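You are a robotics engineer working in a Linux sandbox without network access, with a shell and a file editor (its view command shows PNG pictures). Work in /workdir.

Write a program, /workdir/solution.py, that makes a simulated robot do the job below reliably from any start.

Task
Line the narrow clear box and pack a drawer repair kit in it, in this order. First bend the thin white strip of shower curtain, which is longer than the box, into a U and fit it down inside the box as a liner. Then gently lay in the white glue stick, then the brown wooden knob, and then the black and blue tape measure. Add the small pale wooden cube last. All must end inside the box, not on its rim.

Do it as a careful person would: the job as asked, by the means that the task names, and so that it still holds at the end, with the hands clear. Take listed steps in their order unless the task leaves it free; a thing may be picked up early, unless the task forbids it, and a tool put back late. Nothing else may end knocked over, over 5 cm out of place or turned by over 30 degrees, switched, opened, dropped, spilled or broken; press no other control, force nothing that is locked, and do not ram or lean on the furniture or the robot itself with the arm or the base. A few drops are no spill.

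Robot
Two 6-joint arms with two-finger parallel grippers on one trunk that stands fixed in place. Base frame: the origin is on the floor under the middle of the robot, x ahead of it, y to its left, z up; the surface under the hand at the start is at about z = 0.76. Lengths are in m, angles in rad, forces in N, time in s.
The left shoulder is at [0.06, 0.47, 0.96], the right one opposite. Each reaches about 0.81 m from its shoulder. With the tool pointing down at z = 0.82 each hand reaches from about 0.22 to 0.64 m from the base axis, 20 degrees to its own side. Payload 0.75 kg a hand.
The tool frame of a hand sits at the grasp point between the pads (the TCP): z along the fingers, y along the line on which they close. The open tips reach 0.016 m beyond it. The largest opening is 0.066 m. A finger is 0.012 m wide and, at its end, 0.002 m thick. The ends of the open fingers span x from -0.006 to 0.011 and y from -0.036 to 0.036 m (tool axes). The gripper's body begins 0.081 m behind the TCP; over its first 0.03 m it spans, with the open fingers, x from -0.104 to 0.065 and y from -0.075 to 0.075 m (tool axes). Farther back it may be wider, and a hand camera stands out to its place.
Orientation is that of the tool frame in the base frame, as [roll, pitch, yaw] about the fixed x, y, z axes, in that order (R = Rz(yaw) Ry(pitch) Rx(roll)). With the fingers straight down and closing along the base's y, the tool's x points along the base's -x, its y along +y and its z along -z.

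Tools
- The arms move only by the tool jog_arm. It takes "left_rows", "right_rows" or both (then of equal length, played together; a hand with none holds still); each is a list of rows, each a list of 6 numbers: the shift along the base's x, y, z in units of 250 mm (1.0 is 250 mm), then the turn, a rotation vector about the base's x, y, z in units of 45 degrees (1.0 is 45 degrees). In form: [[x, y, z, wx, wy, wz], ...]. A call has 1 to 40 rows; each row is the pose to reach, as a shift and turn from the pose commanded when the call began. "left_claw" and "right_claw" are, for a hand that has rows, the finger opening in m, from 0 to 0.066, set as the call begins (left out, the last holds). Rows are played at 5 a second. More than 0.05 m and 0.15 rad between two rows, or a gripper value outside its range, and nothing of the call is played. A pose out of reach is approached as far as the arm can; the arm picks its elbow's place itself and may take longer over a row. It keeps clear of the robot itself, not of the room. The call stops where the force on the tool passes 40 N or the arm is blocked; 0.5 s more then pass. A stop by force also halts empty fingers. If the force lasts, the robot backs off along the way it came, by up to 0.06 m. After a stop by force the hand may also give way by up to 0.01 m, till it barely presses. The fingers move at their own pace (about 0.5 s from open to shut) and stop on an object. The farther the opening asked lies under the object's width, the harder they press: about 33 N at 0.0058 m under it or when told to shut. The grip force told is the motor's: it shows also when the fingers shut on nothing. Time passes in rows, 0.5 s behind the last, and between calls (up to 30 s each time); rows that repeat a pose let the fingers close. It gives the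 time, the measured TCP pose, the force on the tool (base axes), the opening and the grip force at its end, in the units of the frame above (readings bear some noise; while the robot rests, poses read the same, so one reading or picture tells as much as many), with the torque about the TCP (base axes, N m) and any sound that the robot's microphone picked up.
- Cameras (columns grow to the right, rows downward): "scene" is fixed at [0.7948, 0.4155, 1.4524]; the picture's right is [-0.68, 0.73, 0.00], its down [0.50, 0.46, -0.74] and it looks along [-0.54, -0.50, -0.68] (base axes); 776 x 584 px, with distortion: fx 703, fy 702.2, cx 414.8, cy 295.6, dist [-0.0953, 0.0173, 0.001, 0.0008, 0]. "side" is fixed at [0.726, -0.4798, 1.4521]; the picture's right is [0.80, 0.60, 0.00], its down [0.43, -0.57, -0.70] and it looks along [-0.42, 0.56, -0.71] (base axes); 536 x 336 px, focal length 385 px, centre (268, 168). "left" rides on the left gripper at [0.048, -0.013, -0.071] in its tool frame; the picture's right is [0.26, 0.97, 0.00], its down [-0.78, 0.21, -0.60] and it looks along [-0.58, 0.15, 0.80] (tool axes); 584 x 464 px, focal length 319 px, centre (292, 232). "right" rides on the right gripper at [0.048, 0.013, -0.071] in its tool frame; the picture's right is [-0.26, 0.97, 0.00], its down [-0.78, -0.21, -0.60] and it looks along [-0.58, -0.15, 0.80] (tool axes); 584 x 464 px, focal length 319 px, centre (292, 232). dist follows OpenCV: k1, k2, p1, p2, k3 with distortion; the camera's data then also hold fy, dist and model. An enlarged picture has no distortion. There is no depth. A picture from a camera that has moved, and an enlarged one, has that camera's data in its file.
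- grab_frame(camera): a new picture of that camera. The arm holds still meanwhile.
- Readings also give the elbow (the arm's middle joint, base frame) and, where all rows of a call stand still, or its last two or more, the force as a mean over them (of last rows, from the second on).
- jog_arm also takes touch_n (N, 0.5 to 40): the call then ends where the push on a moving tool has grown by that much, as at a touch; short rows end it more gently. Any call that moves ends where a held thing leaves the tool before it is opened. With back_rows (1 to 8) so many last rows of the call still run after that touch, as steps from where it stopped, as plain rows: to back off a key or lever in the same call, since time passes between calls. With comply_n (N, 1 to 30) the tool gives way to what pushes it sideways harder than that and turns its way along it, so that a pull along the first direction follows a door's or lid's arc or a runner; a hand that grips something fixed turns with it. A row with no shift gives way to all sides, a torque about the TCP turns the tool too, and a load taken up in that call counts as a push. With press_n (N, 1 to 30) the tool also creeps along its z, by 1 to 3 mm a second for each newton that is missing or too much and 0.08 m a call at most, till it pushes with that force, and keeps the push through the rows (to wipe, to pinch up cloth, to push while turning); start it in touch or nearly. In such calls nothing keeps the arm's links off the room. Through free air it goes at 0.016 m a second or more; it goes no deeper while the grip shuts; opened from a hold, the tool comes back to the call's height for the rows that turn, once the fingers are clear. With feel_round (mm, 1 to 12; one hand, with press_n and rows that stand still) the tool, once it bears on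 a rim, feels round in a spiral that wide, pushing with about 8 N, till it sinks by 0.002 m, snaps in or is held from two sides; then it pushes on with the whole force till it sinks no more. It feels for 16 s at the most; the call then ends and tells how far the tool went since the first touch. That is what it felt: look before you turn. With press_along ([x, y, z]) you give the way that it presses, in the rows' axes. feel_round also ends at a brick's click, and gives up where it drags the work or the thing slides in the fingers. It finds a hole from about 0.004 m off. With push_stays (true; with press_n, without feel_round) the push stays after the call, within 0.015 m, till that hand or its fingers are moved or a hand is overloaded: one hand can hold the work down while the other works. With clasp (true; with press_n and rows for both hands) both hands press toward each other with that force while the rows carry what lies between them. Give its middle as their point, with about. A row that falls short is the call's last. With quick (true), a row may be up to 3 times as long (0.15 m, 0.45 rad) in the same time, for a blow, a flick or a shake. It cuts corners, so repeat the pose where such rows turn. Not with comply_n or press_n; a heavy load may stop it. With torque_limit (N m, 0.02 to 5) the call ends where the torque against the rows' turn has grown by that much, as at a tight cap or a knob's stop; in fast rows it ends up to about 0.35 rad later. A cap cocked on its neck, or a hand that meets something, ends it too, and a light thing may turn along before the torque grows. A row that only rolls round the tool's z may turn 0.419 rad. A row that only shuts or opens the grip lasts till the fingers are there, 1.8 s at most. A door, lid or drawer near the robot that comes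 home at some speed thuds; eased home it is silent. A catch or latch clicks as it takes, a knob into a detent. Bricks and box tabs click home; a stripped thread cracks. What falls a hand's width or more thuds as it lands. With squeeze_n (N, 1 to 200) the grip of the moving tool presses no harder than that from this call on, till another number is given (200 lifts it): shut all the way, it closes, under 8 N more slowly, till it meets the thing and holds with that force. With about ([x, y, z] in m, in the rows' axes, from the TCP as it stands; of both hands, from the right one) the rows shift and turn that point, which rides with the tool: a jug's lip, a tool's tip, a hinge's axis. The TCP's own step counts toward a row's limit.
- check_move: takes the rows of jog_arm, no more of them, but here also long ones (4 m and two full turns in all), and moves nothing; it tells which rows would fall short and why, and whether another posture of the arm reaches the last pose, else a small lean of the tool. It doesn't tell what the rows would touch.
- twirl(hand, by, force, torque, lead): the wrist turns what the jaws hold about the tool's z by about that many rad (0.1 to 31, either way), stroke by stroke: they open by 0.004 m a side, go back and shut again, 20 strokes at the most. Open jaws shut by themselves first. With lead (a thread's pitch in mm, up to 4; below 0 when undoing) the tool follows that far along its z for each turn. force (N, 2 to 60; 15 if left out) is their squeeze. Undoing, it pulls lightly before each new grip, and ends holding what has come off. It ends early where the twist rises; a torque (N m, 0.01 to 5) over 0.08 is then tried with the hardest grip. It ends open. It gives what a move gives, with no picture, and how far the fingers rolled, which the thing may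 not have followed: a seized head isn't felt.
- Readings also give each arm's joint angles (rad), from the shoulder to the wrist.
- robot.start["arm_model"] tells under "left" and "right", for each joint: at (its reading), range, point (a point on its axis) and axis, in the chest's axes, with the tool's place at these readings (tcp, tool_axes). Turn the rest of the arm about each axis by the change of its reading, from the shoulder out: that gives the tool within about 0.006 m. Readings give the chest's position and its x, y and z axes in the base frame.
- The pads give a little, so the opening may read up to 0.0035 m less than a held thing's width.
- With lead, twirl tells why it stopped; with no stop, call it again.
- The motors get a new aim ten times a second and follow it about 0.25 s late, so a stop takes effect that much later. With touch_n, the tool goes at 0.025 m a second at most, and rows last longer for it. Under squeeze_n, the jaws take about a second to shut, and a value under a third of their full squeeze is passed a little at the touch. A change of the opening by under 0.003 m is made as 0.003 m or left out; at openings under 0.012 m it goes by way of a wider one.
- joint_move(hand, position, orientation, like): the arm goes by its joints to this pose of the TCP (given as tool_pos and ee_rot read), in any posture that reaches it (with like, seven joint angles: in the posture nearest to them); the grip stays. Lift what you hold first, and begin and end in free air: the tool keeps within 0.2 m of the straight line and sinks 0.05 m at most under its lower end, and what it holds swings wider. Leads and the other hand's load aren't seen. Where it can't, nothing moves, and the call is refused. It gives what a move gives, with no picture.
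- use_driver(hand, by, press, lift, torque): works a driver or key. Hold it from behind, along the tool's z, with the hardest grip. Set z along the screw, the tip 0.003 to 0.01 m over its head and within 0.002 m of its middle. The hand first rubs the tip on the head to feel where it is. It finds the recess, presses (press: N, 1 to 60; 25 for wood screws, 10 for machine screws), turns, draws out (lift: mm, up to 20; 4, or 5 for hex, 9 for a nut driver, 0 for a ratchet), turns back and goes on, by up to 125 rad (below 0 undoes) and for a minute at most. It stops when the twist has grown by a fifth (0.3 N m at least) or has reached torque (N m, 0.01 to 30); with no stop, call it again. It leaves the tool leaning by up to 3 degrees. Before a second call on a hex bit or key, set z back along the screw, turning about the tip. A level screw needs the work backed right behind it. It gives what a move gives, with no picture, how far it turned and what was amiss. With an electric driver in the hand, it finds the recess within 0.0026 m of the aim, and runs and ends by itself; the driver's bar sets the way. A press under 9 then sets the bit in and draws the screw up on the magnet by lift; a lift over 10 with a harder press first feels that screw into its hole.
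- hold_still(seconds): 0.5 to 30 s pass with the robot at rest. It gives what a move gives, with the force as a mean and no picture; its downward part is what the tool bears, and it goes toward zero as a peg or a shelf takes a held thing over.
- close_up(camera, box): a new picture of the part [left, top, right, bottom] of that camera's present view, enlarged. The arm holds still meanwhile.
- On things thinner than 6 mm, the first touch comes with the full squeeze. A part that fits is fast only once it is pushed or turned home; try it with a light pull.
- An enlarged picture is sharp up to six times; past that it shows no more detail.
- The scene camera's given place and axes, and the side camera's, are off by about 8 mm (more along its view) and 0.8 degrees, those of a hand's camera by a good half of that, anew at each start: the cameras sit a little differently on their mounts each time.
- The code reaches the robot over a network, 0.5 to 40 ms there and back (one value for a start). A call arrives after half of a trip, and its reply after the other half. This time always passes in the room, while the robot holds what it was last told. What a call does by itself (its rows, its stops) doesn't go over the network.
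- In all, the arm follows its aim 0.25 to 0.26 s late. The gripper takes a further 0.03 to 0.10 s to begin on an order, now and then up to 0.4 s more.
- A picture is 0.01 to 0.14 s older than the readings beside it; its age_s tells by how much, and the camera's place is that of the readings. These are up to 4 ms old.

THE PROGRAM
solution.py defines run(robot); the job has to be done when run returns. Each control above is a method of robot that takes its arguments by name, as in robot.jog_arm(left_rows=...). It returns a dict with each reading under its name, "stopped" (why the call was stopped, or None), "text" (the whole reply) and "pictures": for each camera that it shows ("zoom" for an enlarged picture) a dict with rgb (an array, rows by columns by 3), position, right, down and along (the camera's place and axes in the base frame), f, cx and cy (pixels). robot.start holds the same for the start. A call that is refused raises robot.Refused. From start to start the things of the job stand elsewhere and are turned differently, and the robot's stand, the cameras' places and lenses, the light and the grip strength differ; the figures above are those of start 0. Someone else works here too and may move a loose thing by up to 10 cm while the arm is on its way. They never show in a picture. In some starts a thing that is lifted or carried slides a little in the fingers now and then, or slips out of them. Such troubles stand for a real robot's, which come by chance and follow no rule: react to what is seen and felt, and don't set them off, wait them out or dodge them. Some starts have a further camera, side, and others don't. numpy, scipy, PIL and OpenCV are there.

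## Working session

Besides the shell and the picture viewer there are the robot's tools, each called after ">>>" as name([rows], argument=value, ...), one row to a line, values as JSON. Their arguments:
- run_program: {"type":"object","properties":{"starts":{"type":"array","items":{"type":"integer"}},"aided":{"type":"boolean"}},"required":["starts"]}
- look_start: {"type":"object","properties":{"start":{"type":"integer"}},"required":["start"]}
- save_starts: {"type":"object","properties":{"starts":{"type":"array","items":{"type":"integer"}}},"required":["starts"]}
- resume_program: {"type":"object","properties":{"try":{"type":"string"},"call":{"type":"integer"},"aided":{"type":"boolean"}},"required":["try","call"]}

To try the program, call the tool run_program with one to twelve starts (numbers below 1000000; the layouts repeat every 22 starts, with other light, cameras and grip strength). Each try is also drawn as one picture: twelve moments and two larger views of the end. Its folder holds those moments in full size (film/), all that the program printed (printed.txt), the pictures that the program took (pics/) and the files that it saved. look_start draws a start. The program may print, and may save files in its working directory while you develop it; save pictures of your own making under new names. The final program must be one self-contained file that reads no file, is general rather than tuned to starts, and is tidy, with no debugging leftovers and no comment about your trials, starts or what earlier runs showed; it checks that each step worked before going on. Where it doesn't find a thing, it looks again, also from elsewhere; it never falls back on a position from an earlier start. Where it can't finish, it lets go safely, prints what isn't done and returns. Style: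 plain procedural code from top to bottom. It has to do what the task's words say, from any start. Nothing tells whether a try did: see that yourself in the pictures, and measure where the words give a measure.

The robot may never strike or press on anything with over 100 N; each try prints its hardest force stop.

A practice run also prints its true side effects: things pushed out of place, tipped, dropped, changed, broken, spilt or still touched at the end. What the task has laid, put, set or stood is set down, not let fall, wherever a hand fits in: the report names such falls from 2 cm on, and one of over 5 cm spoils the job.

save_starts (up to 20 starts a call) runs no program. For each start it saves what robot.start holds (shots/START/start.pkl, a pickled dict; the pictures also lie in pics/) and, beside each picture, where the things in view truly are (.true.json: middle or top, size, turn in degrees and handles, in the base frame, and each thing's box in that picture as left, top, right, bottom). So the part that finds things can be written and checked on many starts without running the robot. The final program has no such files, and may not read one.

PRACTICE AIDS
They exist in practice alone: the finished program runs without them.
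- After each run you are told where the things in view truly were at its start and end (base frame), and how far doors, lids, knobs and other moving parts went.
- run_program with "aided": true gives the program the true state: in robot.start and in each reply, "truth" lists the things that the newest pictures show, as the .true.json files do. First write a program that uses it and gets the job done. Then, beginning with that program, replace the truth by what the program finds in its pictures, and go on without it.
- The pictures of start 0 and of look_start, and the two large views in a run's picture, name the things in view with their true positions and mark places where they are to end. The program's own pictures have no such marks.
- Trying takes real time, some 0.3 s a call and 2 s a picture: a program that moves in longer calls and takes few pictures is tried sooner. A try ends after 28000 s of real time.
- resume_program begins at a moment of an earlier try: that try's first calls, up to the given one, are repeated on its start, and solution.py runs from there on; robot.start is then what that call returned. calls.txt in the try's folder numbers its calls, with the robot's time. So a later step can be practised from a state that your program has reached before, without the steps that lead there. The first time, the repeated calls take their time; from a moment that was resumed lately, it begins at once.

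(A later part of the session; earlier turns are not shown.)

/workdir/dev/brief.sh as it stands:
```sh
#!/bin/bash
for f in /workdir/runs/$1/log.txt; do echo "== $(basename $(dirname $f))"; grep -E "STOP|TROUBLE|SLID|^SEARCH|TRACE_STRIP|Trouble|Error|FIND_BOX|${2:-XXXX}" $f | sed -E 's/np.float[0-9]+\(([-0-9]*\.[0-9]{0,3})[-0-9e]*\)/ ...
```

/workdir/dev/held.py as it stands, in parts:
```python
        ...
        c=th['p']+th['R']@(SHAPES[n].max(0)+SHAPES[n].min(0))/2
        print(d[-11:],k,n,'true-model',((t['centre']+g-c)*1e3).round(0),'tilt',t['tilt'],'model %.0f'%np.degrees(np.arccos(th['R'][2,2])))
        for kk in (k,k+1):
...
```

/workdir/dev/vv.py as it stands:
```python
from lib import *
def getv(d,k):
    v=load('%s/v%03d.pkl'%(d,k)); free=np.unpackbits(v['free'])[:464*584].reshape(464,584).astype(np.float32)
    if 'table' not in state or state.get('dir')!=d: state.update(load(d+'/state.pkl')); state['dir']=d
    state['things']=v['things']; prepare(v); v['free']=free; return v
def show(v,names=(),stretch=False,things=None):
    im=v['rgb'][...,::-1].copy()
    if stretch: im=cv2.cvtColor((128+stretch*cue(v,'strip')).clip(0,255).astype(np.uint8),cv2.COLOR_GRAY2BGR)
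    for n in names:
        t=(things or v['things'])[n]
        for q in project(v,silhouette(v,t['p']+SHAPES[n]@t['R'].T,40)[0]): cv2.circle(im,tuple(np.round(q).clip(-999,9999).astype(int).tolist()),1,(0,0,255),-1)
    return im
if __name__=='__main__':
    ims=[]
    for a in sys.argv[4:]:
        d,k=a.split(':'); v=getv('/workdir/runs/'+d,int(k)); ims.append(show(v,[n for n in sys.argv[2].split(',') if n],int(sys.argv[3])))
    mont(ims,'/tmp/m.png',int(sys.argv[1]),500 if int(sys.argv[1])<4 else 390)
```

>>> run_program(starts=[10,11,13,15,16,17,18,19,22,23,24,25], aided=true)

```text
start 10: the program ran to its end; ended at 308 s after 269 calls; force stops 0; side effects: none; picture: runs/029_start10/film.png
truly, at the start (base frame, m): shower curtain scrap middle [0.37, -0.2, 0.761], its own corners [[0.264, -0.178, 0.76], [0.268, -0.238, 0.76], [0.476, -0.222, 0.76], [0.472, -0.162, 0.76]], 100% lying open; ring box top [0.415, -0.02, 0.764], turned -76.0 degrees; glue stick middle [0.28, 0.0, 0.774], turned 0.0 degrees; old wooden knob middle [0.333, 0.202, 0.773], turned -175.0 degrees; tape measure middle [0.332, 0.273, 0.793], turned 48.0 degrees; wooden block middle [0.274, -0.264, 0.772], turned 139.0 degrees; ring box middle [0.415, -0.02, 0.79], turned -76.0 degrees; trial board middle [0.28, 0.0, 0.764], turned -90.0 degrees; black gem middle [0.532, 0.205, 0.767], turned 67.0 degrees; orange gem middle [0.53, 0.242, 0.767], turned 91.0 degrees; clear gem middle [0.536, 0.088, 0.767], turned 154.0 degrees; blue dish middle [0.555, 0.225, 0.773], turned -90.0 degrees; black gem middle [0.552, 0.231, 0.767], turned -136.0 degrees; orange gem middle [0.559, 0.209, 0.767], turned -83.0 degrees; clear gem middle [0.528, 0.063, 0.767],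 turned -137.0 degrees; gem cluster middle [0.524, -0.178, 0.763], turned -15.0 degrees
truly, at the end (base frame, m): shower curtain scrap middle [0.416, -0.012, 0.772], its own corners [[0.417, -0.085, 0.797], [0.448, -0.063, 0.765], [0.424, 0.052, 0.811], [0.37, 0.047, 0.799]], 63% lying open; ring box top [0.408, -0.014, 0.764], turned -75.0 degrees; glue stick middle [0.429, -0.003, 0.77], turned 20.0 degrees; old wooden knob middle [0.424, -0.055, 0.778], turned -116.0 degrees; tape measure middle [0.403, -0.005, 0.798], turned -76.0 degrees; wooden block middle [0.419, -0.051, 0.803], turned -164.0 degrees; ring box middle [0.408, -0.014, 0.79], turned -75.0 degrees; orange gem middle [0.53, 0.242, 0.767], turned 91.0 degrees; black gem middle [0.532, 0.205, 0.767], turned 67.0 degrees; gem cluster middle [0.537, -0.337, 0.763], turned 40.0 degrees; gem cluster middle [0.524, -0.178, 0.763], turned -15.0 degrees; black gem middle [0.552, 0.231, 0.767], turned -136.0 degrees; blue dish middle [0.555, 0.225, 0.773], turned -90.0 degrees; blue gem middle [0.563, 0.252, 0.767], turned -90.0 degrees; orange gem middle [0.559, 0.209, 0.767], turned -83.0 degrees; black gem middle [0.579, 0.223, 0.767], turned 165.0 degrees

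start 11: the program ran to its end; ended at 373 s after 303 calls; force stops 0; side effects: none; picture: runs/029_start11/film.png
truly, at the start (base frame, m): shower curtain scrap middle [0.37, -0.2, 0.761], its own corners [[0.264, -0.178, 0.76], [0.268, -0.238, 0.76], [0.476, -0.222, 0.76], [0.472, -0.162, 0.76]], 100% lying open; ring box top [0.416, 0.009, 0.764], turned -92.0 degrees; glue stick middle [0.28, 0.0, 0.774], turned 0.0 degrees; old wooden knob middle [0.302, 0.233, 0.773], turned -107.0 degrees; tape measure middle [0.434, 0.258, 0.793], turned 138.0 degrees; wooden block middle [0.299, -0.357, 0.772], turned -76.0 degrees; ring box middle [0.416, 0.009, 0.79], turned -92.0 degrees; trial board middle [0.28, 0.0, 0.764], turned -90.0 degrees; gem cluster middle [0.524, -0.178, 0.763], turned -15.0 degrees; black gem middle [0.532, 0.205, 0.767], turned 67.0 degrees; clear gem middle [0.536, 0.088, 0.767], turned 155.0 degrees; gem cluster middle [0.552, -0.116, 0.763], turned -70.0 degrees; clear gem middle [0.528, 0.063, 0.767], turned -137.0 degrees; orange gem middle [0.53, 0.242, 0.767], turned 91.0 degrees; white dish middle [0.555, 0.075, 0.773], turned -90.0 degrees; blue dish middle [0.555, 0.225, 0.773], turned -90.0 degrees
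truly, at the end (base frame, m): shower curtain scrap middle [0.414, 0.01, 0.775], its own corners [[0.396, -0.062, 0.797], [0.423, -0.062, 0.803], [0.445, 0.073, 0.81], [0.391, 0.074, 0.812]], 70% lying open; ring box top [0.416, 0.009, 0.764], turned -92.0 degrees; glue stick middle [0.436, 0.006, 0.77], turned 0.0 degrees; old wooden knob middle [0.414, -0.028, 0.778], turned -74.0 degrees; tape measure middle [0.414, 0.033, 0.798], turned 89.0 degrees; wooden block middle [0.415, -0.031, 0.803], turned -93.0 degrees; ring box middle [0.416, 0.009, 0.79], turned -92.0 degrees; orange gem middle [0.53, 0.242, 0.767], turned 91.0 degrees; black gem middle [0.532, 0.205, 0.767], turned 67.0 degrees; gem cluster middle [0.524, -0.178, 0.763], turned -15.0 degrees; black gem middle [0.552, 0.231, 0.767], turned -136.0 degrees; blue dish middle [0.555, 0.225, 0.773], turned -90.0 degrees; gem cluster middle [0.537, -0.337, 0.763], turned 40.0 degrees; blue gem middle [0.563, 0.252, 0.767], turned -90.0 degrees; orange gem middle [0.559, 0.209, 0.767], turned -83.0 degrees; green dish middle [0.555, 0.375, 0.773], turned -90.0 degrees

start 13: the program ran to its end; ended at 320 s after 263 calls; force stops 0; side effects: none; picture: runs/029_start13/film.png
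truly, at the start (base frame, m): shower curtain scrap middle [0.37, -0.2, 0.761], its own corners [[0.264, -0.178, 0.76], [0.268, -0.238, 0.76], [0.476, -0.222, 0.76], [0.472, -0.162, 0.76]], 100% lying open; ring box top [0.4, 0.0, 0.764], turned -90.0 degrees; glue stick middle [0.28, 0.0, 0.774], turned 0.0 degrees; old wooden knob middle [0.367, 0.214, 0.773], turned 37.0 degrees; tape measure middle [0.384, 0.288, 0.793], turned 168.0 degrees; wooden block middle [0.454, -0.413, 0.772], turned -78.0 degrees; ring box middle [0.4, 0.0, 0.79], turned -90.0 degrees; trial board middle [0.28, 0.0, 0.764], turned -90.0 degrees; gem cluster middle [0.524, -0.178, 0.763], turned -15.0 degrees; gem cluster middle [0.552, -0.116, 0.763], turned -70.0 degrees; clear gem middle [0.528, 0.063, 0.767], turned -137.0 degrees; clear gem middle [0.549, 0.047, 0.767], turned -8.0 degrees; gem cluster middle [0.537, -0.337, 0.763], turned 40.0 degrees; clear gem middle [0.536, 0.088, 0.767], turned 154.0 degrees; clear gem middle [0.557, 0.071, 0.767], turned -133.0 degrees; white dish middle [0.555, 0.075, 0.773], turned -90.0 degrees
truly, at the end (base frame, m): shower curtain scrap middle [0.397, 0.001, 0.775], its own corners [[0.374, -0.063, 0.796], [0.412, -0.07, 0.764], [0.428, 0.064, 0.814], [0.373, 0.065, 0.818]], 70% lying open; ring box top [0.4, 0.0, 0.764], turned -90.0 degrees; glue stick middle [0.419, 0.0, 0.77], turned 0.0 degrees; old wooden knob middle [0.396, -0.04, 0.778], turned 72.0 degrees; tape measure middle [0.396, 0.017, 0.798], turned 91.0 degrees; wooden block middle [0.396, -0.04, 0.803], turned 1.0 degrees; ring box middle [0.4, 0.0, 0.79], turned -90.0 degrees; orange gem middle [0.53, 0.242, 0.767], turned 91.0 degrees; black gem middle [0.532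, 0.205, 0.767], turned 67.0 degrees; black gem middle [0.552, 0.231, 0.767], turned -136.0 degrees; gem cluster middle [0.537, -0.337, 0.763], turned 40.0 degrees; gem cluster middle [0.524, -0.178, 0.763], turned -15.0 degrees; blue dish middle [0.555, 0.225, 0.773], turned -90.0 degrees; blue gem middle [0.563, 0.252, 0.767], turned -90.0 degrees; orange gem middle [0.559, 0.209, 0.767], turned -83.0 degrees; green dish middle [0.555, 0.375, 0.773], turned -90.0 degrees

start 15: the program ran to its end; ended at 363 s after 299 calls; force stops 0; side effects: none; picture: runs/029_start15/film.png
truly, at the start (base frame, m): shower curtain scrap middle [0.37, -0.2, 0.761], its own corners [[0.264, -0.178, 0.76], [0.268, -0.238, 0.76], [0.476, -0.222, 0.76], [0.472, -0.162, 0.76]], 100% lying open; ring box top [0.424, -0.034, 0.764], turned -97.0 degrees; glue stick middle [0.28, 0.0, 0.774], turned 0.0 degrees; old wooden knob middle [0.285, 0.213, 0.773], turned -43.0 degrees; tape measure middle [0.445, 0.315, 0.793], turned -54.0 degrees; wooden block middle [0.314, -0.359, 0.772], turned 77.0 degrees; ring box middle [0.424, -0.034, 0.79], turned -97.0 degrees; gem cluster middle [0.524, -0.178, 0.763], turned -15.0 degrees; trial board middle [0.28, 0.0, 0.764], turned -90.0 degrees; gem cluster middle [0.552, -0.116, 0.763], turned -70.0 degrees; black gem middle [0.532, 0.205, 0.767], turned 67.0 degrees; clear gem middle [0.528, 0.063, 0.767], turned -137.0 degrees; clear gem middle [0.536, 0.088, 0.767], turned 154.0 degrees; gem cluster middle [0.537, -0.337, 0.763], turned 40.0 degrees; orange gem middle [0.53, 0.242, 0.767], turned 91.0 degrees; white dish middle [0.555, 0.075, 0.773], turned -90.0 degrees
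truly, at the end (base frame, m): shower curtain scrap middle [0.421, -0.04, 0.774], its own corners [[0.4, -0.104, 0.807], [0.425, -0.106, 0.812], [0.454, 0.027, 0.798], [0.401, 0.032, 0.796]], 69% lying open; ring box top [0.421, -0.033, 0.764], turned -96.0 degrees; glue stick middle [0.443, -0.038, 0.77], turned -4.0 degrees; old wooden knob middle [0.417, -0.072, 0.778], turned -24.0 degrees; tape measure middle [0.42, -0.008, 0.798], turned -94.0 degrees; wooden block middle [0.414, -0.072, 0.803], turned 169.0 degrees; ring box middle [0.421, -0.033, 0.79], turned -96.0 degrees; orange gem middle [0.53, 0.242, 0.767], turned 91.0 degrees; gem cluster middle [0.537, -0.337, 0.763], turned 40.0 degrees; black gem middle [0.532, 0.205, 0.767], turned 67.0 degrees; black gem middle [0.552, 0.231, 0.767], turned -136.0 degrees; blue dish middle [0.555, 0.225, 0.773], turned -90.0 degrees; orange gem middle [0.559, 0.209, 0.767], turned -83.0 degrees; blue gem middle [0.563, 0.252, 0.767], turned -90.0 degrees; gem cluster middle [0.524, -0.178, 0.763], turned -15.0 degrees; black gem middle [0.579, 0.223, 0.767], turned 165.0 degrees

start 16: the program ran to its end; ended at 332 s after 279 calls; force stops 0; side effects: none; picture: runs/029_start16/film.png
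truly, at the start (base frame, m): shower curtain scrap middle [0.42, -0.15, 0.761], its own corners [[0.314, -0.128, 0.76], [0.318, -0.188, 0.76], [0.526, -0.172, 0.76], [0.522, -0.112, 0.76]], 100% lying open; ring box top [0.464, 0.084, 0.764], turned 84.0 degrees; glue stick middle [0.33, 0.05, 0.774], turned 0.0 degrees; old wooden knob middle [0.356, 0.228, 0.773], turned 144.0 degrees; tape measure middle [0.467, 0.341, 0.793], turned 160.0 degrees; wooden block middle [0.325, -0.266, 0.772], turned 86.0 degrees; ring box middle [0.464, 0.084, 0.79], turned 84.0 degrees; trial board middle [0.33, 0.05, 0.764], turned -90.0 degrees; gem cluster middle [0.574, -0.128, 0.763], turned -15.0 degrees; gem cluster middle [0.602, -0.066, 0.763], turned -70.0 degrees; gem cluster middle [0.587, -0.287, 0.763], turned 40.0 degrees; clear gem middle [0.578, 0.113, 0.767], turned -137.0 degrees; clear gem middle [0.599, 0.097, 0.767], turned -8.0 degrees; clear gem middle [0.586, 0.138, 0.767], turned 155.0 degrees; clear gem middle [0.607, 0.121, 0.767], turned -133.0 degrees; white dish middle [0.605, 0.125, 0.773], turned -90.0 degrees
truly, at the end (base frame, m): shower curtain scrap middle [0.461, 0.069, 0.775], its own corners [[0.435, 0.007, 0.816], [0.471, 0.007, 0.774], [0.498, 0.135, 0.798], [0.444, 0.143, 0.797]], 70% lying open; ring box top [0.463, 0.077, 0.764], turned 83.0 degrees; glue stick middle [0.481, 0.076, 0.77], turned -8.0 degrees; old wooden knob middle [0.452, 0.039, 0.778], turned 168.0 degrees; tape measure middle [0.462, 0.097, 0.798], turned 82.0 degrees; wooden block middle [0.453, 0.036, 0.803], turned 172.0 degrees; ring box middle [0.463, 0.077, 0.79], turned 83.0 degrees; orange gem middle [0.58, 0.292, 0.767], turned 91.0 degrees;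 gem cluster middle [0.587, -0.287, 0.763], turned 40.0 degrees; black gem middle [0.582, 0.255, 0.767], turned 67.0 degrees; gem cluster middle [0.574, -0.128, 0.763], turned -15.0 degrees; black gem middle [0.602, 0.281, 0.767], turned -136.0 degrees; blue dish middle [0.605, 0.275, 0.773], turned -90.0 degrees; blue gem middle [0.613, 0.302, 0.767], turned -90.0 degrees; green dish middle [0.605, 0.425, 0.773], turned -90.0 degrees; orange gem middle [0.609, 0.259, 0.767], turned -83.0 degrees

start 17: the program ran to its end; ended at 302 s after 264 calls; force stops 0; side effects: none; picture: runs/029_start17/film.png
truly, at the start (base frame, m): shower curtain scrap middle [0.37, -0.2, 0.761], its own corners [[0.264, -0.178, 0.76], [0.268, -0.238, 0.76], [0.476, -0.222, 0.76], [0.472, -0.162, 0.76]], 100% lying open; ring box top [0.4, 0.0, 0.764], turned -90.0 degrees; glue stick middle [0.28, 0.0, 0.774], turned 0.0 degrees; old wooden knob middle [0.421, 0.265, 0.773], turned -40.0 degrees; tape measure middle [0.395, 0.163, 0.793], turned 1.0 degrees; wooden block middle [0.285, -0.27, 0.772], turned 115.0 degrees; ring box middle [0.4, 0.0, 0.79], turned -90.0 degrees; trial board middle [0.28, 0.0, 0.764], turned -90.0 degrees; clear gem middle [0.528, 0.063, 0.767], turned -137.0 degrees; clear gem middle [0.536, 0.088, 0.767], turned 155.0 degrees; black gem middle [0.532, 0.205, 0.767], turned 67.0 degrees; white dish middle [0.555, 0.075, 0.773], turned -90.0 degrees; clear gem middle [0.549, 0.047, 0.767], turned -8.0 degrees; clear gem middle [0.557, 0.071, 0.767], turned -133.0 degrees; clear gem middle [0.564, 0.093, 0.767], turned -67.0 degrees; orange gem middle [0.53, 0.242, 0.767], turned 91.0 degrees
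truly, at the end (base frame, m): shower curtain scrap middle [0.4, -0.005, 0.773], its own corners [[0.366, -0.054, 0.784], [0.417, -0.066, 0.765], [0.431, 0.058, 0.798], [0.378, 0.068, 0.802]], 68% lying open; ring box top [0.4, 0.0, 0.764], turned -90.0 degrees; glue stick middle [0.38, -0.001, 0.77], turned -180.0 degrees; old wooden knob middle [0.403, -0.039, 0.778], turned -23.0 degrees; tape measure middle [0.404, 0.021, 0.798], turned -88.0 degrees; wooden block middle [0.402, -0.039, 0.803], turned 87.0 degrees; ring box middle [0.4, 0.0, 0.79], turned -90.0 degrees; orange gem middle [0.53, 0.242, 0.767], turned 91.0 degrees; black gem middle [0.532, 0.205, 0.767], turned 67.0 degrees; gem cluster middle [0.537, -0.337, 0.763], turned 40.0 degrees; gem cluster middle [0.524, -0.178, 0.763], turned -15.0 degrees; black gem middle [0.552, 0.231, 0.767], turned -136.0 degrees; blue dish middle [0.555, 0.225, 0.773], turned -90.0 degrees; blue gem middle [0.563, 0.252, 0.767], turned -90.0 degrees; orange gem middle [0.559, 0.209, 0.767], turned -83.0 degrees; green dish middle [0.555, 0.375, 0.773], turned -90.0 degrees

start 18: the program ran to its end; ended at 299 s after 258 calls; force stops 0; side effects: none; picture: runs/029_start18/film.png
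truly, at the start (base frame, m): shower curtain scrap middle [0.37, -0.15, 0.761], its own corners [[0.264, -0.128, 0.76], [0.268, -0.188, 0.76], [0.476, -0.172, 0.76], [0.472, -0.112, 0.76]], 100% lying open; ring box top [0.403, 0.059, 0.764], turned -87.0 degrees; glue stick middle [0.28, 0.05, 0.774], turned 0.0 degrees; old wooden knob middle [0.274, 0.209, 0.773], turned 106.0 degrees; tape measure middle [0.395, 0.269, 0.793], turned 14.0 degrees; wooden block middle [0.383, -0.279, 0.772], turned -165.0 degrees; ring box middle [0.403, 0.059, 0.79], turned -87.0 degrees; trial board middle [0.28, 0.05, 0.764], turned -90.0 degrees; gem cluster middle [0.524, -0.128, 0.763], turned -15.0 degrees; gem cluster middle [0.552, -0.066, 0.763], turned -70.0 degrees; gem cluster middle [0.537, -0.287, 0.763], turned 40.0 degrees; clear gem middle [0.528, 0.113, 0.767], turned -137.0 degrees; black gem middle [0.532, 0.255, 0.767], turned 67.0 degrees; orange gem middle [0.53, 0.292, 0.767], turned 91.0 degrees; clear gem middle [0.549, 0.097, 0.767], turned -8.0 degrees; blue dish middle [0.555, 0.275, 0.773], turned -90.0 degrees
truly, at the end (base frame, m): shower curtain scrap middle [0.402, 0.051, 0.777], its own corners [[0.38, -0.002, 0.817], [0.425, -0.014, 0.82], [0.429, 0.121, 0.8], [0.375, 0.122, 0.796]], 71% lying open; ring box top [0.403, 0.059, 0.764], turned -87.0 degrees; glue stick middle [0.381, 0.06, 0.77], turned 2.0 degrees; old wooden knob middle [0.406, 0.02, 0.778], turned 168.0 degrees; tape measure middle [0.406, 0.078, 0.798], turned -88.0 degrees; wooden block middle [0.405, 0.016, 0.803], turned -87.0 degrees; ring box middle [0.403, 0.059, 0.79], turned -87.0 degrees; orange gem middle [0.53, 0.292, 0.767], turned 91.0 degrees; gem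 cluster middle [0.537, -0.287, 0.763], turned 40.0 degrees; black gem middle [0.532, 0.255, 0.767], turned 67.0 degrees; black gem middle [0.552, 0.281, 0.767], turned -136.0 degrees; blue dish middle [0.555, 0.275, 0.773], turned -90.0 degrees; blue gem middle [0.563, 0.302, 0.767], turned -90.0 degrees; gem cluster middle [0.524, -0.128, 0.763], turned -15.0 degrees; orange gem middle [0.559, 0.259, 0.767], turned -83.0 degrees; green dish middle [0.555, 0.425, 0.773], turned -90.0 degrees
truly, parts that move: glue gun switch slides from 0 (shut) to 10 (open) mm: 0 at the start, 0 to 0 on the way, 0 at the end

start 19: the program ran to its end; ended at 317 s after 266 calls; force stops 0; side effects: none; picture: runs/029_start19/film.png
truly, at the start (base frame, m): shower curtain scrap middle [0.37, -0.2, 0.761], its own corners [[0.264, -0.178, 0.76], [0.268, -0.238, 0.76], [0.476, -0.222, 0.76], [0.472, -0.162, 0.76]], 100% lying open; ring box top [0.4, 0.0, 0.764], turned -90.0 degrees; glue stick middle [0.28, 0.0, 0.774], turned 0.0 degrees; old wooden knob middle [0.277, 0.273, 0.773], turned -178.0 degrees; tape measure middle [0.39, 0.215, 0.793], turned 145.0 degrees; wooden block middle [0.305, -0.344, 0.772], turned -66.0 degrees; ring box middle [0.4, 0.0, 0.79], turned -90.0 degrees; trial board middle [0.28, 0.0, 0.764], turned -90.0 degrees; clear gem middle [0.528, 0.063, 0.767], turned -137.0 degrees; clear gem middle [0.536, 0.088, 0.767], turned 154.0 degrees; gem cluster middle [0.524, -0.178, 0.763], turned -15.0 degrees; black gem middle [0.532, 0.205, 0.767], turned 67.0 degrees; white dish middle [0.555, 0.075, 0.773], turned -90.0 degrees; clear gem middle [0.549, 0.047, 0.767], turned -8.0 degrees; clear gem middle [0.557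, 0.071, 0.767], turned -133.0 degrees; orange gem middle [0.53, 0.242, 0.767], turned 91.0 degrees
truly, at the end (base frame, m): shower curtain scrap middle [0.398, 0.0, 0.774], its own corners [[0.369, -0.055, 0.779], [0.413, -0.069, 0.764], [0.43, 0.063, 0.812], [0.374, 0.065, 0.814]], 69% lying open; ring box top [0.401, 0.0, 0.764], turned -91.0 degrees; glue stick middle [0.382, 0.001, 0.77], turned -178.0 degrees; old wooden knob middle [0.407, -0.041, 0.778], turned -147.0 degrees; tape measure middle [0.404, 0.015, 0.798], turned 92.0 degrees; wooden block middle [0.408, -0.041, 0.803], turned -1.0 degrees; ring box middle [0.401, 0.0, 0.79], turned -91.0 degrees; orange gem middle [0.53, 0.242, 0.767], turned 91.0 degrees; black gem middle [0.532, 0.205, 0.767], turned 67.0 degrees; gem cluster middle [0.537, -0.337, 0.763], turned 40.0 degrees; gem cluster middle [0.524, -0.178, 0.763], turned -15.0 degrees; black gem middle [0.552, 0.231, 0.767], turned -136.0 degrees; blue dish middle [0.555, 0.225, 0.773], turned -90.0 degrees; blue gem middle [0.563, 0.252, 0.767], turned -90.0 degrees; orange gem middle [0.559, 0.209, 0.767], turned -83.0 degrees; green dish middle [0.555, 0.375, 0.773], turned -90.0 degrees

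start 22: the program ran to its end; ended at 357 s after 307 calls; force stops 0; side effects: none; picture: runs/029_start22/film.png
truly, at the start (base frame, m): shower curtain scrap middle [0.37, -0.2, 0.761], its own corners [[0.264, -0.178, 0.76], [0.268, -0.238, 0.76], [0.476, -0.222, 0.76], [0.472, -0.162, 0.76]], 100% lying open; ring box top [0.4, 0.0, 0.764], turned -90.0 degrees; glue stick middle [0.28, 0.0, 0.774], turned 0.0 degrees; old wooden knob middle [0.42, 0.259, 0.773], turned -31.0 degrees; tape measure middle [0.333, 0.239, 0.793], turned -162.0 degrees; wooden block middle [0.459, -0.262, 0.772], turned -40.0 degrees; ring box middle [0.4, 0.0, 0.79], turned -90.0 degrees; trial board middle [0.28, 0.0, 0.764], turned -90.0 degrees; gem cluster middle [0.524, -0.178, 0.763], turned -15.0 degrees; gem cluster middle [0.552, -0.116, 0.763], turned -70.0 degrees; clear gem middle [0.528, 0.063, 0.767], turned -137.0 degrees; clear gem middle [0.549, 0.047, 0.767], turned -8.0 degrees; clear gem middle [0.536, 0.088, 0.767], turned 155.0 degrees; white dish middle [0.555, 0.075, 0.773], turned -90.0 degrees; clear gem middle [0.557, 0.071, 0.767], turned -133.0 degrees; gem cluster middle [0.537, -0.337, 0.763], turned 40.0 degrees
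truly, at the end (base frame, m): shower curtain scrap middle [0.402, 0.0, 0.775], its own corners [[0.373, -0.061, 0.779], [0.418, -0.065, 0.764], [0.428, 0.064, 0.818], [0.372, 0.064, 0.812]], 68% lying open; ring box top [0.399, 0.0, 0.764], turned -91.0 degrees; glue stick middle [0.379, -0.002, 0.77], turned -1.0 degrees; old wooden knob middle [0.404, -0.04, 0.778], turned -16.0 degrees; tape measure middle [0.403, 0.015, 0.798], turned 89.0 degrees; wooden block middle [0.402, -0.041, 0.803], turned -1.0 degrees; ring box middle [0.399, 0.0, 0.79], turned -91.0 degrees; orange gem middle [0.53, 0.242, 0.767], turned 91.0 degrees; gem cluster middle [0.537, -0.337, 0.763], turned 40.0 degrees; gem cluster middle [0.524, -0.178, 0.763], turned -15.0 degrees; black gem middle [0.532, 0.205, 0.767], turned 67.0 degrees; black gem middle [0.552, 0.231, 0.767], turned -136.0 degrees; blue dish middle [0.555, 0.225, 0.773], turned -90.0 degrees; blue gem middle [0.563, 0.252, 0.767], turned -90.0 degrees; orange gem middle [0.559, 0.209, 0.767], turned -83.0 degrees; green dish middle [0.555, 0.375, 0.773], turned -90.0 degrees

start 23: the program ran to its end; ended at 309 s after 263 calls; force stops 0; side effects: none; picture: runs/029_start23/film.png
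truly, at the start (base frame, m): shower curtain scrap middle [0.37, -0.2, 0.761], its own corners [[0.264, -0.178, 0.76], [0.268, -0.238, 0.76], [0.476, -0.222, 0.76], [0.472, -0.162, 0.76]], 100% lying open; ring box top [0.4, 0.0, 0.764], turned -90.0 degrees; glue stick middle [0.28, 0.0, 0.774], turned 0.0 degrees; old wooden knob middle [0.28, 0.208, 0.773], turned 29.0 degrees; tape measure middle [0.42, 0.253, 0.793], turned -13.0 degrees; wooden block middle [0.287, -0.392, 0.772], turned 116.0 degrees; ring box middle [0.4, 0.0, 0.79], turned -90.0 degrees; gem cluster middle [0.524, -0.178, 0.763], turned -15.0 degrees; gem cluster middle [0.552, -0.116, 0.763], turned -70.0 degrees; trial board middle [0.28, 0.0, 0.764], turned -90.0 degrees; gem cluster middle [0.537, -0.337, 0.763], turned 40.0 degrees; clear gem middle [0.549, 0.047, 0.767], turned -8.0 degrees; gem cluster middle [0.562, -0.396, 0.763], turned -82.0 degrees; clear gem middle [0.528, 0.063, 0.767], turned -137.0 degrees; clear gem middle [0.557, 0.071, 0.767], turned -133.0 degrees; white dish middle [0.555, 0.075, 0.773], turned -90.0 degrees
truly, at the end (base frame, m): shower curtain scrap middle [0.403, -0.007, 0.777], its own corners [[0.381, -0.073, 0.814], [0.426, -0.065, 0.819], [0.429, 0.061, 0.803], [0.375, 0.064, 0.795]], 69% lying open; ring box top [0.4, 0.0, 0.764], turned -90.0 degrees; glue stick middle [0.38, 0.005, 0.77], turned -2.0 degrees; old wooden knob middle [0.406, -0.038, 0.778], turned 63.0 degrees; tape measure middle [0.405, 0.015, 0.798], turned -90.0 degrees; wooden block middle [0.407, -0.04, 0.803], turned 180.0 degrees; ring box middle [0.4, 0.0, 0.79], turned -90.0 degrees; orange gem middle [0.53, 0.242, 0.767], turned 91.0 degrees; gem cluster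 middle [0.537, -0.337, 0.763], turned 40.0 degrees; black gem middle [0.532, 0.205, 0.767], turned 67.0 degrees; gem cluster middle [0.524, -0.178, 0.763], turned -15.0 degrees; black gem middle [0.552, 0.231, 0.767], turned -136.0 degrees; blue dish middle [0.555, 0.225, 0.773], turned -90.0 degrees; blue gem middle [0.563, 0.252, 0.767], turned -90.0 degrees; orange gem middle [0.559, 0.209, 0.767], turned -83.0 degrees; green dish middle [0.555, 0.375, 0.773], turned -90.0 degrees

start 24: the program ran to its end; ended at 375 s after 310 calls; force stops 0; side effects: none; picture: runs/029_start24/film.png
truly, at the start (base frame, m): shower curtain scrap middle [0.37, -0.2, 0.761], its own corners [[0.264, -0.178, 0.76], [0.268, -0.238, 0.76], [0.476, -0.222, 0.76], [0.472, -0.162, 0.76]], 100% lying open; ring box top [0.407, 0.002, 0.764], turned -97.0 degrees; glue stick middle [0.28, 0.0, 0.774], turned 0.0 degrees; old wooden knob middle [0.307, 0.18, 0.773], turned 177.0 degrees; tape measure middle [0.407, 0.311, 0.793], turned 20.0 degrees; wooden block middle [0.342, -0.266, 0.772], turned 161.0 degrees; ring box middle [0.407, 0.002, 0.79], turned -97.0 degrees; trial board middle [0.28, 0.0, 0.764], turned -90.0 degrees; gem cluster middle [0.524, -0.178, 0.763], turned -15.0 degrees; black gem middle [0.532, 0.205, 0.767], turned 67.0 degrees; gem cluster middle [0.552, -0.116, 0.763], turned -70.0 degrees; clear gem middle [0.536, 0.088, 0.767], turned 155.0 degrees; clear gem middle [0.528, 0.063, 0.767], turned -137.0 degrees; orange gem middle [0.53, 0.242, 0.767], turned 91.0 degrees; white dish middle [0.555, 0.075, 0.773], turned -90.0 degrees; blue dish middle [0.555, 0.225, 0.773], turned -90.0 degrees
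truly, at the end (base frame, m): shower curtain scrap middle [0.406, -0.002, 0.776], its own corners [[0.375, -0.054, 0.813], [0.404, -0.071, 0.81], [0.445, 0.058, 0.806], [0.391, 0.071, 0.804]], 69% lying open; ring box top [0.407, 0.002, 0.764], turned -97.0 degrees; glue stick middle [0.426, 0.0, 0.77], turned -6.0 degrees; old wooden knob middle [0.4, -0.037, 0.778], turned -144.0 degrees; tape measure middle [0.407, 0.022, 0.798], turned -97.0 degrees; wooden block middle [0.399, -0.037, 0.803], turned 173.0 degrees; ring box middle [0.407, 0.002, 0.79], turned -97.0 degrees; orange gem middle [0.53, 0.242, 0.767], turned 91.0 degrees; black gem middle [0.532, 0.205, 0.767], turned 67.0 degrees; black gem middle [0.552, 0.231, 0.767], turned -136.0 degrees; blue dish middle [0.555, 0.225, 0.773], turned -90.0 degrees; gem cluster middle [0.524, -0.178, 0.763], turned -15.0 degrees; gem cluster middle [0.537, -0.337, 0.763], turned 40.0 degrees; blue gem middle [0.563, 0.252, 0.767], turned -90.0 degrees; orange gem middle [0.559, 0.209, 0.767], turned -83.0 degrees; green dish middle [0.555, 0.375, 0.773], turned -90.0 degrees

start 25: the program ran to its end; ended at 323 s after 272 calls; force stops 0; side effects: none; picture: runs/029_start25/film.png
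truly, at the start (base frame, m): shower curtain scrap middle [0.37, -0.2, 0.761], its own corners [[0.264, -0.178, 0.76], [0.268, -0.238, 0.76], [0.476, -0.222, 0.76], [0.472, -0.162, 0.76]], 100% lying open; ring box top [0.404, 0.019, 0.764], turned 97.0 degrees; glue stick middle [0.28, 0.0, 0.774], turned 0.0 degrees; old wooden knob middle [0.393, 0.16, 0.773], turned 146.0 degrees; tape measure middle [0.322, 0.232, 0.793], turned -104.0 degrees; wooden block middle [0.235, -0.369, 0.772], turned 129.0 degrees; ring box middle [0.404, 0.019, 0.79], turned 97.0 degrees; gem cluster middle [0.524, -0.178, 0.763], turned -15.0 degrees; gem cluster middle [0.552, -0.116, 0.763], turned -70.0 degrees; trial board middle [0.28, 0.0, 0.764], turned -90.0 degrees; gem cluster middle [0.537, -0.337, 0.763], turned 40.0 degrees; clear gem middle [0.549, 0.047, 0.767], turned -8.0 degrees; clear gem middle [0.528, 0.063, 0.767], turned -137.0 degrees; black gem middle [0.532, 0.205, 0.767], turned 67.0 degrees; clear gem middle [0.557, 0.071, 0.767], turned -133.0 degrees; white dish middle [0.555, 0.075, 0.773], turned -90.0 degrees
truly, at the end (base frame, m): shower curtain scrap middle [0.405, 0.016, 0.774], its own corners [[0.391, -0.052, 0.802], [0.431, -0.048, 0.811], [0.418, 0.088, 0.804], [0.366, 0.074, 0.8]], 69% lying open; ring box top [0.403, 0.019, 0.764], turned 97.0 degrees; glue stick middle [0.421, 0.026, 0.77], turned 9.0 degrees; old wooden knob middle [0.404, -0.016, 0.778], turned -163.0 degrees; tape measure middle [0.397, 0.043, 0.798], turned -81.0 degrees; wooden block middle [0.404, -0.017, 0.803], turned 111.0 degrees; ring box middle [0.403, 0.019, 0.79], turned 97.0 degrees; orange gem middle [0.53, 0.242, 0.767], turned 91.0 degrees;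 gem cluster middle [0.524, -0.178, 0.763], turned -15.0 degrees; black gem middle [0.532, 0.205, 0.767], turned 67.0 degrees; black gem middle [0.552, 0.231, 0.767], turned -136.0 degrees; gem cluster middle [0.537, -0.337, 0.763], turned 40.0 degrees; blue dish middle [0.555, 0.225, 0.773], turned -90.0 degrees; blue gem middle [0.563, 0.252, 0.767], turned -90.0 degrees; green dish middle [0.555, 0.375, 0.773], turned -90.0 degrees; orange gem middle [0.559, 0.209, 0.767], turned -83.0 degrees
```

```bash
cd /workdir; dev/brief.sh '029*'; cd dev; OMP_NUM_THREADS=1 python3 held.py '029*' "stick knob tape cube" 2 | awk '{printf "%s | ", $0; if (NR%2==0) print ""}' | sed 's/true-model//g; s/029_start//g; s/_start//g'
```

```text
== 029_start10
(-0.008, 0.999);(-0.008, 0.999);(-0.004, 0.999);
== 029_start11
STOP call 84 stopped in row 4 (right hand): the held thing left the tool;TROUBLE the strip slipped out of the fingers;SEARCH strip #86;(0.009, 0.998);(0.003, 0.999);(0.006, 0.999);(0.001, 0.982);TROUBLE the knob is not where it was;SEARCH knob #187;
== 029_start13
(0.018, 0.998);(0.010, 0.999);(0.006, 0.999);(0.004, 0.988);(0.003, 0.993);
== 029_start15
STOP call 85 stopped in row 4 (right hand): the held thing left the tool;TROUBLE the strip slipped out of the fingers;SEARCH strip #87;(-0.002, 0.999);(-0.001, 0.999);(-0.002, 0.998);
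== 029_start16
(-0.011, 0.996);(4.163, 0.998);(0.003, 0.999);(0.001, 0.999);
== 029_start17
(-0.007, 0.999);(-0.005, 0.999);(-0.004, 0.991);
== 029_start18
(-0.011, 0.999);(-0.002, 0.999);(-0.005, 0.999);(-0.005, 0.999);
== 029_start19
(0.009, 0.998);(0.003, 0.999);(0.003, 0.999);(-0.002, 0.999);
== 029_start22
(0.010, 0.999);(0.004, 0.999);(0.006, 0.998);(-0.002, 0.998);STOP call 214 stopped in row 4 (left hand): the held thing left the tool;TROUBLE the tape slipped out of the fingers;SEARCH tape #216;
== 029_start23
(-0.002, 0.999);(-0.004, 0.999);(-0.004, 0.999);
== 029_start24
STOP call 85 stopped in row 4 (right hand): the held thing left the tool;TROUBLE the strip slipped out of the fingers;SEARCH strip #87;(0.012, 0.999);(0.004, 0.999);(0.007, 0.999);(-0.005, 0.999);
== 029_start25
(-0.041, 0.509);(-0.005, 0.995);(-0.004, 0.999);(-0.002, 0.998);
10 8 stick  [1. 2. 0.] tilt 90 model 18 | 10 13 knob  [ 1. -2. -0.] tilt 16 model 14 | 
10 18 tape  [ -1.  -0. -18.] tilt 4 model 0 | 10 23 cube  [ 2.  3. -4.] tilt 1 model 0 | 
11 15 stick  [ 1. -1. -0.] tilt 90 model 17 | 11 24 knob  [2. 2. 0.] tilt 6 model 7 | 
11 29 tape  [0. 4. 1.] tilt 1 model 0 | 11 34 cube  [ 2. -1.  1.] tilt 1 model 0 | 
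13 10 stick  [ 1.  2. -2.] tilt 90 model 17 | 13 15 knob  [-1.  0.  2.] tilt 7 model 8 | 
13 20 tape  [ 0. -1.  2.] tilt 1 model 0 | 13 25 cube  [-1.  1. -1.] tilt 0 model 0 | 
15 14 stick  [-2. -1.  2.] tilt 90 model 17 | 15 19 knob  [ 0. -0.  1.] tilt 14 model 14 | 
15 24 tape  [ 0.  3. -1.] tilt 1 model 0 | 15 29 cube  [-1.  2.  2.] tilt 1 model 0 | 
16 9 stick  [-0.  1.  1.] tilt 90 model 17 | 16 14 knob  [-2.  0.  1.] tilt 7 model 7 | 
16 19 tape  [-0. -0. -4.] tilt 1 model 0 | 16 24 cube  [ 0. -4.  0.] tilt 1 model 0 | 
17 8 stick  [ 1. -1.  1.] tilt 90 model 17 | 17 13 knob  [-1. -1.  1.] tilt 10 model 7 | 
17 18 tape  [-1.  2.  0.] tilt 1 model 0 | 17 23 cube  [-1. -0. -1.] tilt 0 model 0 | 
18 9 stick  [0. 1. 1.] tilt 90 model 17 | 18 14 knob  [-1. -2. -1.] tilt 11 model 7 | 
18 19 tape  [ 0. -0. -1.] tilt 0 model 0 | 18 24 cube  [ 1. -3.  1.] tilt 1 model 0 | 
19 9 stick  [1. 1. 0.] tilt 91 model 17 | 19 14 knob  [ 3. -1.  0.] tilt 7 model 7 | 
19 19 tape  [0. 1. 1.] tilt 1 model 0 | 19 24 cube  [-0.  2.  0.] tilt 0 model 0 | 
22 9 stick  [-2.  0. -1.] tilt 90 model 17 | 22 14 knob  [2. 1. 0.] tilt 3 model 7 | 
22 24 tape  [0. 1. 0.] tilt 0 model 0 | 22 29 cube  [-0. -0.  2.] tilt 0 model 0 | 
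23 8 stick  [ 1.  1. -1.] tilt 89 model 18 | 23 13 knob  [ 1. -0.  0.] tilt 5 model 7 | 
23 18 tape  [ 0.  1. -6.] tilt 2 model 0 | 23 23 cube  [ 2. -0. -1.] tilt 0 model 0 | 
24 15 stick  [-1.  2.  1.] tilt 89 model 17 | 24 20 knob  [1. 0. 2.] tilt 7 model 7 | 
24 25 tape  [ 1. -0.  3.] tilt 1 model 0 | 24 30 cube  [-1. -5.  0.] tilt 1 model 0 | 
25 9 stick  [-0.  1.  1.] tilt 90 model 18 | 25 14 knob  [0. 0. 1.] tilt 8 model 7 | 
25 19 tape  [-1.  1.  1.] tilt 1 model 0 | 25 24 cube  [ 0. -1.  2.] tilt 1 model 0 | 
```

```bash
cd /workdir; sed -n '/^PACK tape/,/^PACK cube/p' runs/029_start10/log.txt | cut -c1-170; sed -n '/^PINCH_STRIP/,/^SEARCH/p' runs/029_start11/log.txt | head -16 | cut -c1-170; cd dev; OMP_NUM_THREADS=1 python3 held.py '029_start[12][036]' "tape" 12 >/dev/null
```

```text
PACK tape #191
TAKE ('tape', 'left', 'lean 0.15', 'cost 11.2 room 0.0120 0.0019', (-1, -1)) #191
  move l [0.342 0.273 0.13 ] err [ 0.4 -4.4  8.9] 2.6 F [10. -9. -2.] gap 0.056 #192 
  move l [0.342 0.273 0.082] err [ 0.9 -0.1 -1.8] 0.3 F [-10.   7.   2.] gap 0.056 #194 
  look 17 l  box [0.415, -0.02, 0.79] y-76.0 t0 tape [0.332, 0.273, 0.793] y48.0 t1
  fit tape [17] [0.3408 0.2719 0.7618] y-133.7 moved [0.6 1.1 0. ] clear 0.40 seen 0.92
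  fit tape [17] [0.3408 0.272  0.7618] y-132.0 moved [0.6 1.2 0. ] clear 0.40 seen 0.91
  move l [0.343 0.274 0.082] err [-0.4  0.5 -1.3] 0.2 F [-1.  1.  5.] gap 0.056 #198 
  move l [0.343 0.274 0.034] err [-0.2  1.  -0.7] 0.1 F [-9.  6.  4.] gap 0.056 #200 
  move l [0.343 0.274 0.028] err [ 1.3 -1.3  0.8] 0.4 F [-2.  3.  5.] gap 0.056 #201 
  grip l 0.0000 gap 0.0317 #202
  move l [0.344 0.272 0.075] err [ 2.4 -1.3 -1.3] 0.4 F [ -1.  -0. -13.] gap 0.0317 #203 
  move l [0.344 0.272 0.13 ] err [ 0.  -0.4  0.5] 0.2 F [  0.  -0. -12.] gap 0.0317 #204 
PUT ('tape',) #204
  move l [ 0.412 -0.012  0.13 ] err [  0.7   0.4 -15.4] 3.6 F [-18.  24.  -6.] gap 0.0317 #205 
  move l [ 0.412 -0.012  0.104] err [-0.7 -0.1 -2.1] 0.4 F [ 23. -28.  -3.] gap 0.0317 #206 
  look 18 r  box [0.415, -0.02, 0.79] y-76.0 t0 tape [0.406, -0.005, 0.848] y-76.0 t4
  look 19 l  box [0.415, -0.02, 0.79] y-76.0 t0 tape [0.406, -0.005, 0.849] y-76.0 t4
  fit box [18, 19] [ 0.4186 -0.0254  0.7618] y103.6 moved [ 0.8 -0.8  0. ] clear 0.77 seen 0.94
  fit box [18, 19] [ 0.419  -0.026   0.7618] y103.5 moved [ 1.2 -1.4  0. ] clear 0.77 seen 0.94
  fit tape [18, 19] [ 0.41   -0.0095  0.8332] y102.9 moved [ 0.1 -0.4 -2.1] clear 0.31 seen 1.06
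  fit tape [18, 19] [ 0.4102 -0.0107  0.8192] y102.9 moved [  0.3  -1.5 -16.2] clear 0.52 seen 1.31
  move l [ 0.412 -0.013  0.104] err [-0.4  0.6 -1.8] 0.4 F [-1.  2. -1.] gap 0.0317 #211 
LOWER room 0.0019 #211
  move l [ 0.412 -0.013  0.074] err [ 0.5  1.1 -0.9] 0.4 F [-18.  23.  -3.] gap 0.0317 #213 
  move l [ 0.412 -0.013  0.052] err [1.  0.2 0. ] 0.3 F [-6.  9.  2.] gap 0.0317 #218 
  move l [ 0.412 -0.013  0.04 ] err [-0.1 -1.7 10.6] 0.7 F [-11.  12.  13.] gap 0.0317 #220 
  move l [ 0.412 -0.013  0.034] err [ 1.2 -6.1 16.5] 2.0 F [  8. -15.  28.] gap 0.0317 #221 
  grip l 0.0387 gap 0.0376 #222
  move l [ 0.412 -0.013  0.104] err [ -4.9  11.4 -33.4] 4.1 F [-2.  1. -8.] gap 0.0385 #223 
INSPECT  #223
  move l [ 0.407 -0.     0.13 ] err [ 0.9 -1.5  0.3] 0.2 F [-6.  6. -6.] gap 0.0385 #224 
  move l [0.399 0.056 0.154] err [ 2.1 -0.1  3.4] 0.7 F [ 18. -21.   2.] gap 0.0655 #225 
  look 20 l  box [0.408, -0.014, 0.79] y-75.0 t0 tape [0.403, -0.005, 0.798] y-76.0 t1
  look 21 r  box [0.408, -0.014, 0.79] y-75.0 t0 tape [0.403, -0.005, 0.798] y-76.0 t1
  fit box [20, 21] [ 0.4119 -0.0208  0.7618] y104.2 moved [-6.7  4.6  0. ] clear 0.82 seen 1.75
  fit box [20, 21] [ 0.4118 -0.0179  0.7618] y104.2 moved [-6.8  7.5  0. ] clear 0.88 seen 1.76
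  fit tape [20, 21] [ 0.4057 -0.01    0.7673] y102.4 moved [ 0.8 -7.4  0. ] clear 0.56 seen 2.00
PACK cube #229
PINCH_STRIP  #73
  move l [0.383 0.284 0.254] err [-1.2  0.8 -2.2] 1.4 F [-12.   7.  -3.] gap 0.066 #74 
  move r [ 0.286 -0.206  0.13 ] err [-4.7 -4.6 -4.6] 2.7 F [ -8. -14.  -1.] gap 0.02 #75 
  move r [ 0.286 -0.206  0.042] err [1.  1.6 1.9] 0.2 F [2. 4. 6.] gap 0.02 #76 
  look 1 r  box [0.416, 0.009, 0.79] y-92.0 t0 strip [0.37, -0.2, 0.761] top 0.764
  look 2 l  box [0.416, 0.009, 0.79] y-92.0 t0 strip [0.37, -0.2, 0.761] top 0.764
  fit strip [1, 2] [ 0.3688 -0.1975  0.7626] y4.9 moved [0.8 1.7 0. ] clear 0.76 seen 0.85
  fit strip [1, 2] [ 0.3686 -0.197   0.7626] y5.0 moved [0.6 2.2 0. ] clear 0.75 seen 0.87
  move r [ 0.287 -0.205  0.017] err [-0.7  0.2  0.8] 0.4 F [4. 4. 6.] gap 0.02 #81 
  move r [ 0.287 -0.205 -0.005] err [-0.   0.5  7.2] 0.7 F [-5. -6. 23.] gap 0.0202 #82 
  grip r 0.0000 gap 0.0 #83
STOP call 84 stopped in row 4 (right hand): the held thing left the tool; the commanded pose is now the measured one | right joints allow a turn about the tool's z of: [0
  move r [ 0.307 -0.203  0.067] err [ -6.9   1.5 -24.9] 0.9 F [4. 4. 0.] gap 0.0 #84 stopped in row 4 (right hand): the held thing left the tool; the commanded pose is no
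  grip r 0.0000 gap 0.0 #85
TROUBLE the strip slipped out of the fingers
  grip r 0.0200 gap 0.02 #86
```

View /tmp/m.png

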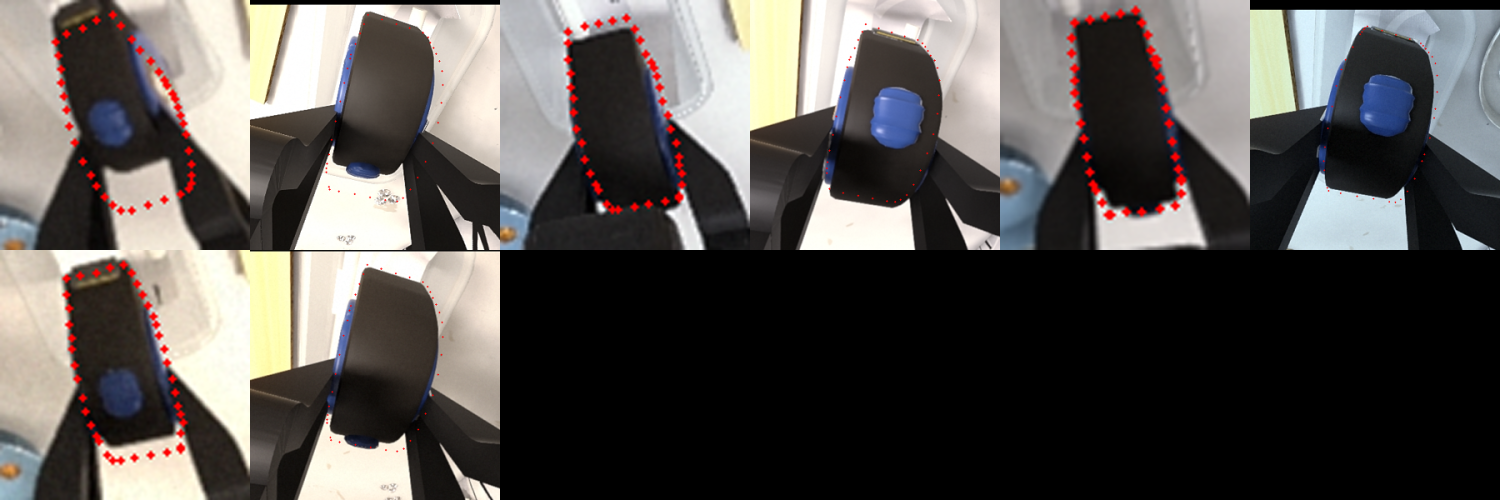

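```bash
cd /workdir; for s in 13 19 22 17 11 15 18 23; do k=$(sed -n '/^PACK stick/q;p' runs/029_start$s/log.txt | grep -E "^  look" | tail -2 | head -1 | awk '{print $2}'); printf "029_start$s:$k "; done; echo; for s in 13 19 22 17 10 11 15 18 23 16 24 25; do grep -E "^DRAPE \(" runs/029_start$s/log.txt | tail -1 | tr '\n' ' '; sed -n '/^PACK stick/q;p' runs/029_start$s/log.txt | grep -E "grip r 0.0000" | tail -1; done; cat dev/crop.py
```

```text
029_start13:7 029_start19:6 029_start22:6 029_start17:5 029_start11:12 029_start15:11 029_start18:6 029_start23:5 
DRAPE ('right', 1, 0.13999999999999999) #86   grip r 0.0000 gap 0.0018 #84
DRAPE ('right', 1, 0.13999999999999999) #86   grip r 0.0000 gap 0.0023 #84
DRAPE ('right', 1, 0.13999999999999999) #86   grip r 0.0000 gap 0.003 #84
DRAPE ('right', 1, 0.13999999999999999) #86   grip r 0.0000 gap 0.0015 #84
DRAPE ('right', 1, 0.13999999999999999) #89   grip r 0.0000 gap 0.0022 #87
DRAPE ('right', 1, 0.13999999999999999) #114   grip r 0.0000 gap 0.0016 #112
DRAPE ('right', 1, 0.13999999999999999) #118   grip r 0.0000 gap 0.0017 #116
DRAPE ('right', 1, 0.13999999999999999) #85   grip r 0.0000 gap 0.0014 #83
DRAPE ('right', 1, 0.13999999999999999) #86   grip r 0.0000 gap 0.0023 #84
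DRAPE ('right', 1, 0.13999999999999999) #85   grip r 0.0000 gap 0.0026 #83
DRAPE ('right', 1, 0.13999999999999999) #119   grip r 0.0000 gap 0.002 #117
DRAPE ('right', 1, 0.13999999999999999) #85   grip r 0.0000 gap 0.0026 #83
from vv import *
ims=[]
for a in sys.argv[3:]:
    d,k=a.split(':'); v=getv('/workdir/runs/'+d,int(k)); b=v['things']['box']; m=project(v,b['p']+0.04*UP).astype(int); h=int(0.13*v['f']/np.linalg.norm(v['C']-b['p']-0.04*UP))
    im=cv2.copyMakeBorder(show(v,stretch=int(sys.argv[2])),300,300,300,300,cv2.BORDER_CONSTANT)
    ims.append(cv2.resize(im[300+m[1]-h:300+m[1]+h,300+m[0]-h:300+m[0]+h],(400,400),interpolation=cv2.INTER_CUBIC))
mont(ims,'/tmp/m.png',int(sys.argv[1]),1500//int(sys.argv[1]))
```

```bash
cd /workdir/dev; OMP_NUM_THREADS=1 python3 crop.py 4 1 029_start13:7 029_start19:6 029_start22:6 029_start17:5 029_start11:12 029_start15:11 029_start18:6 029_start23:5
```

```text
(no output)
```

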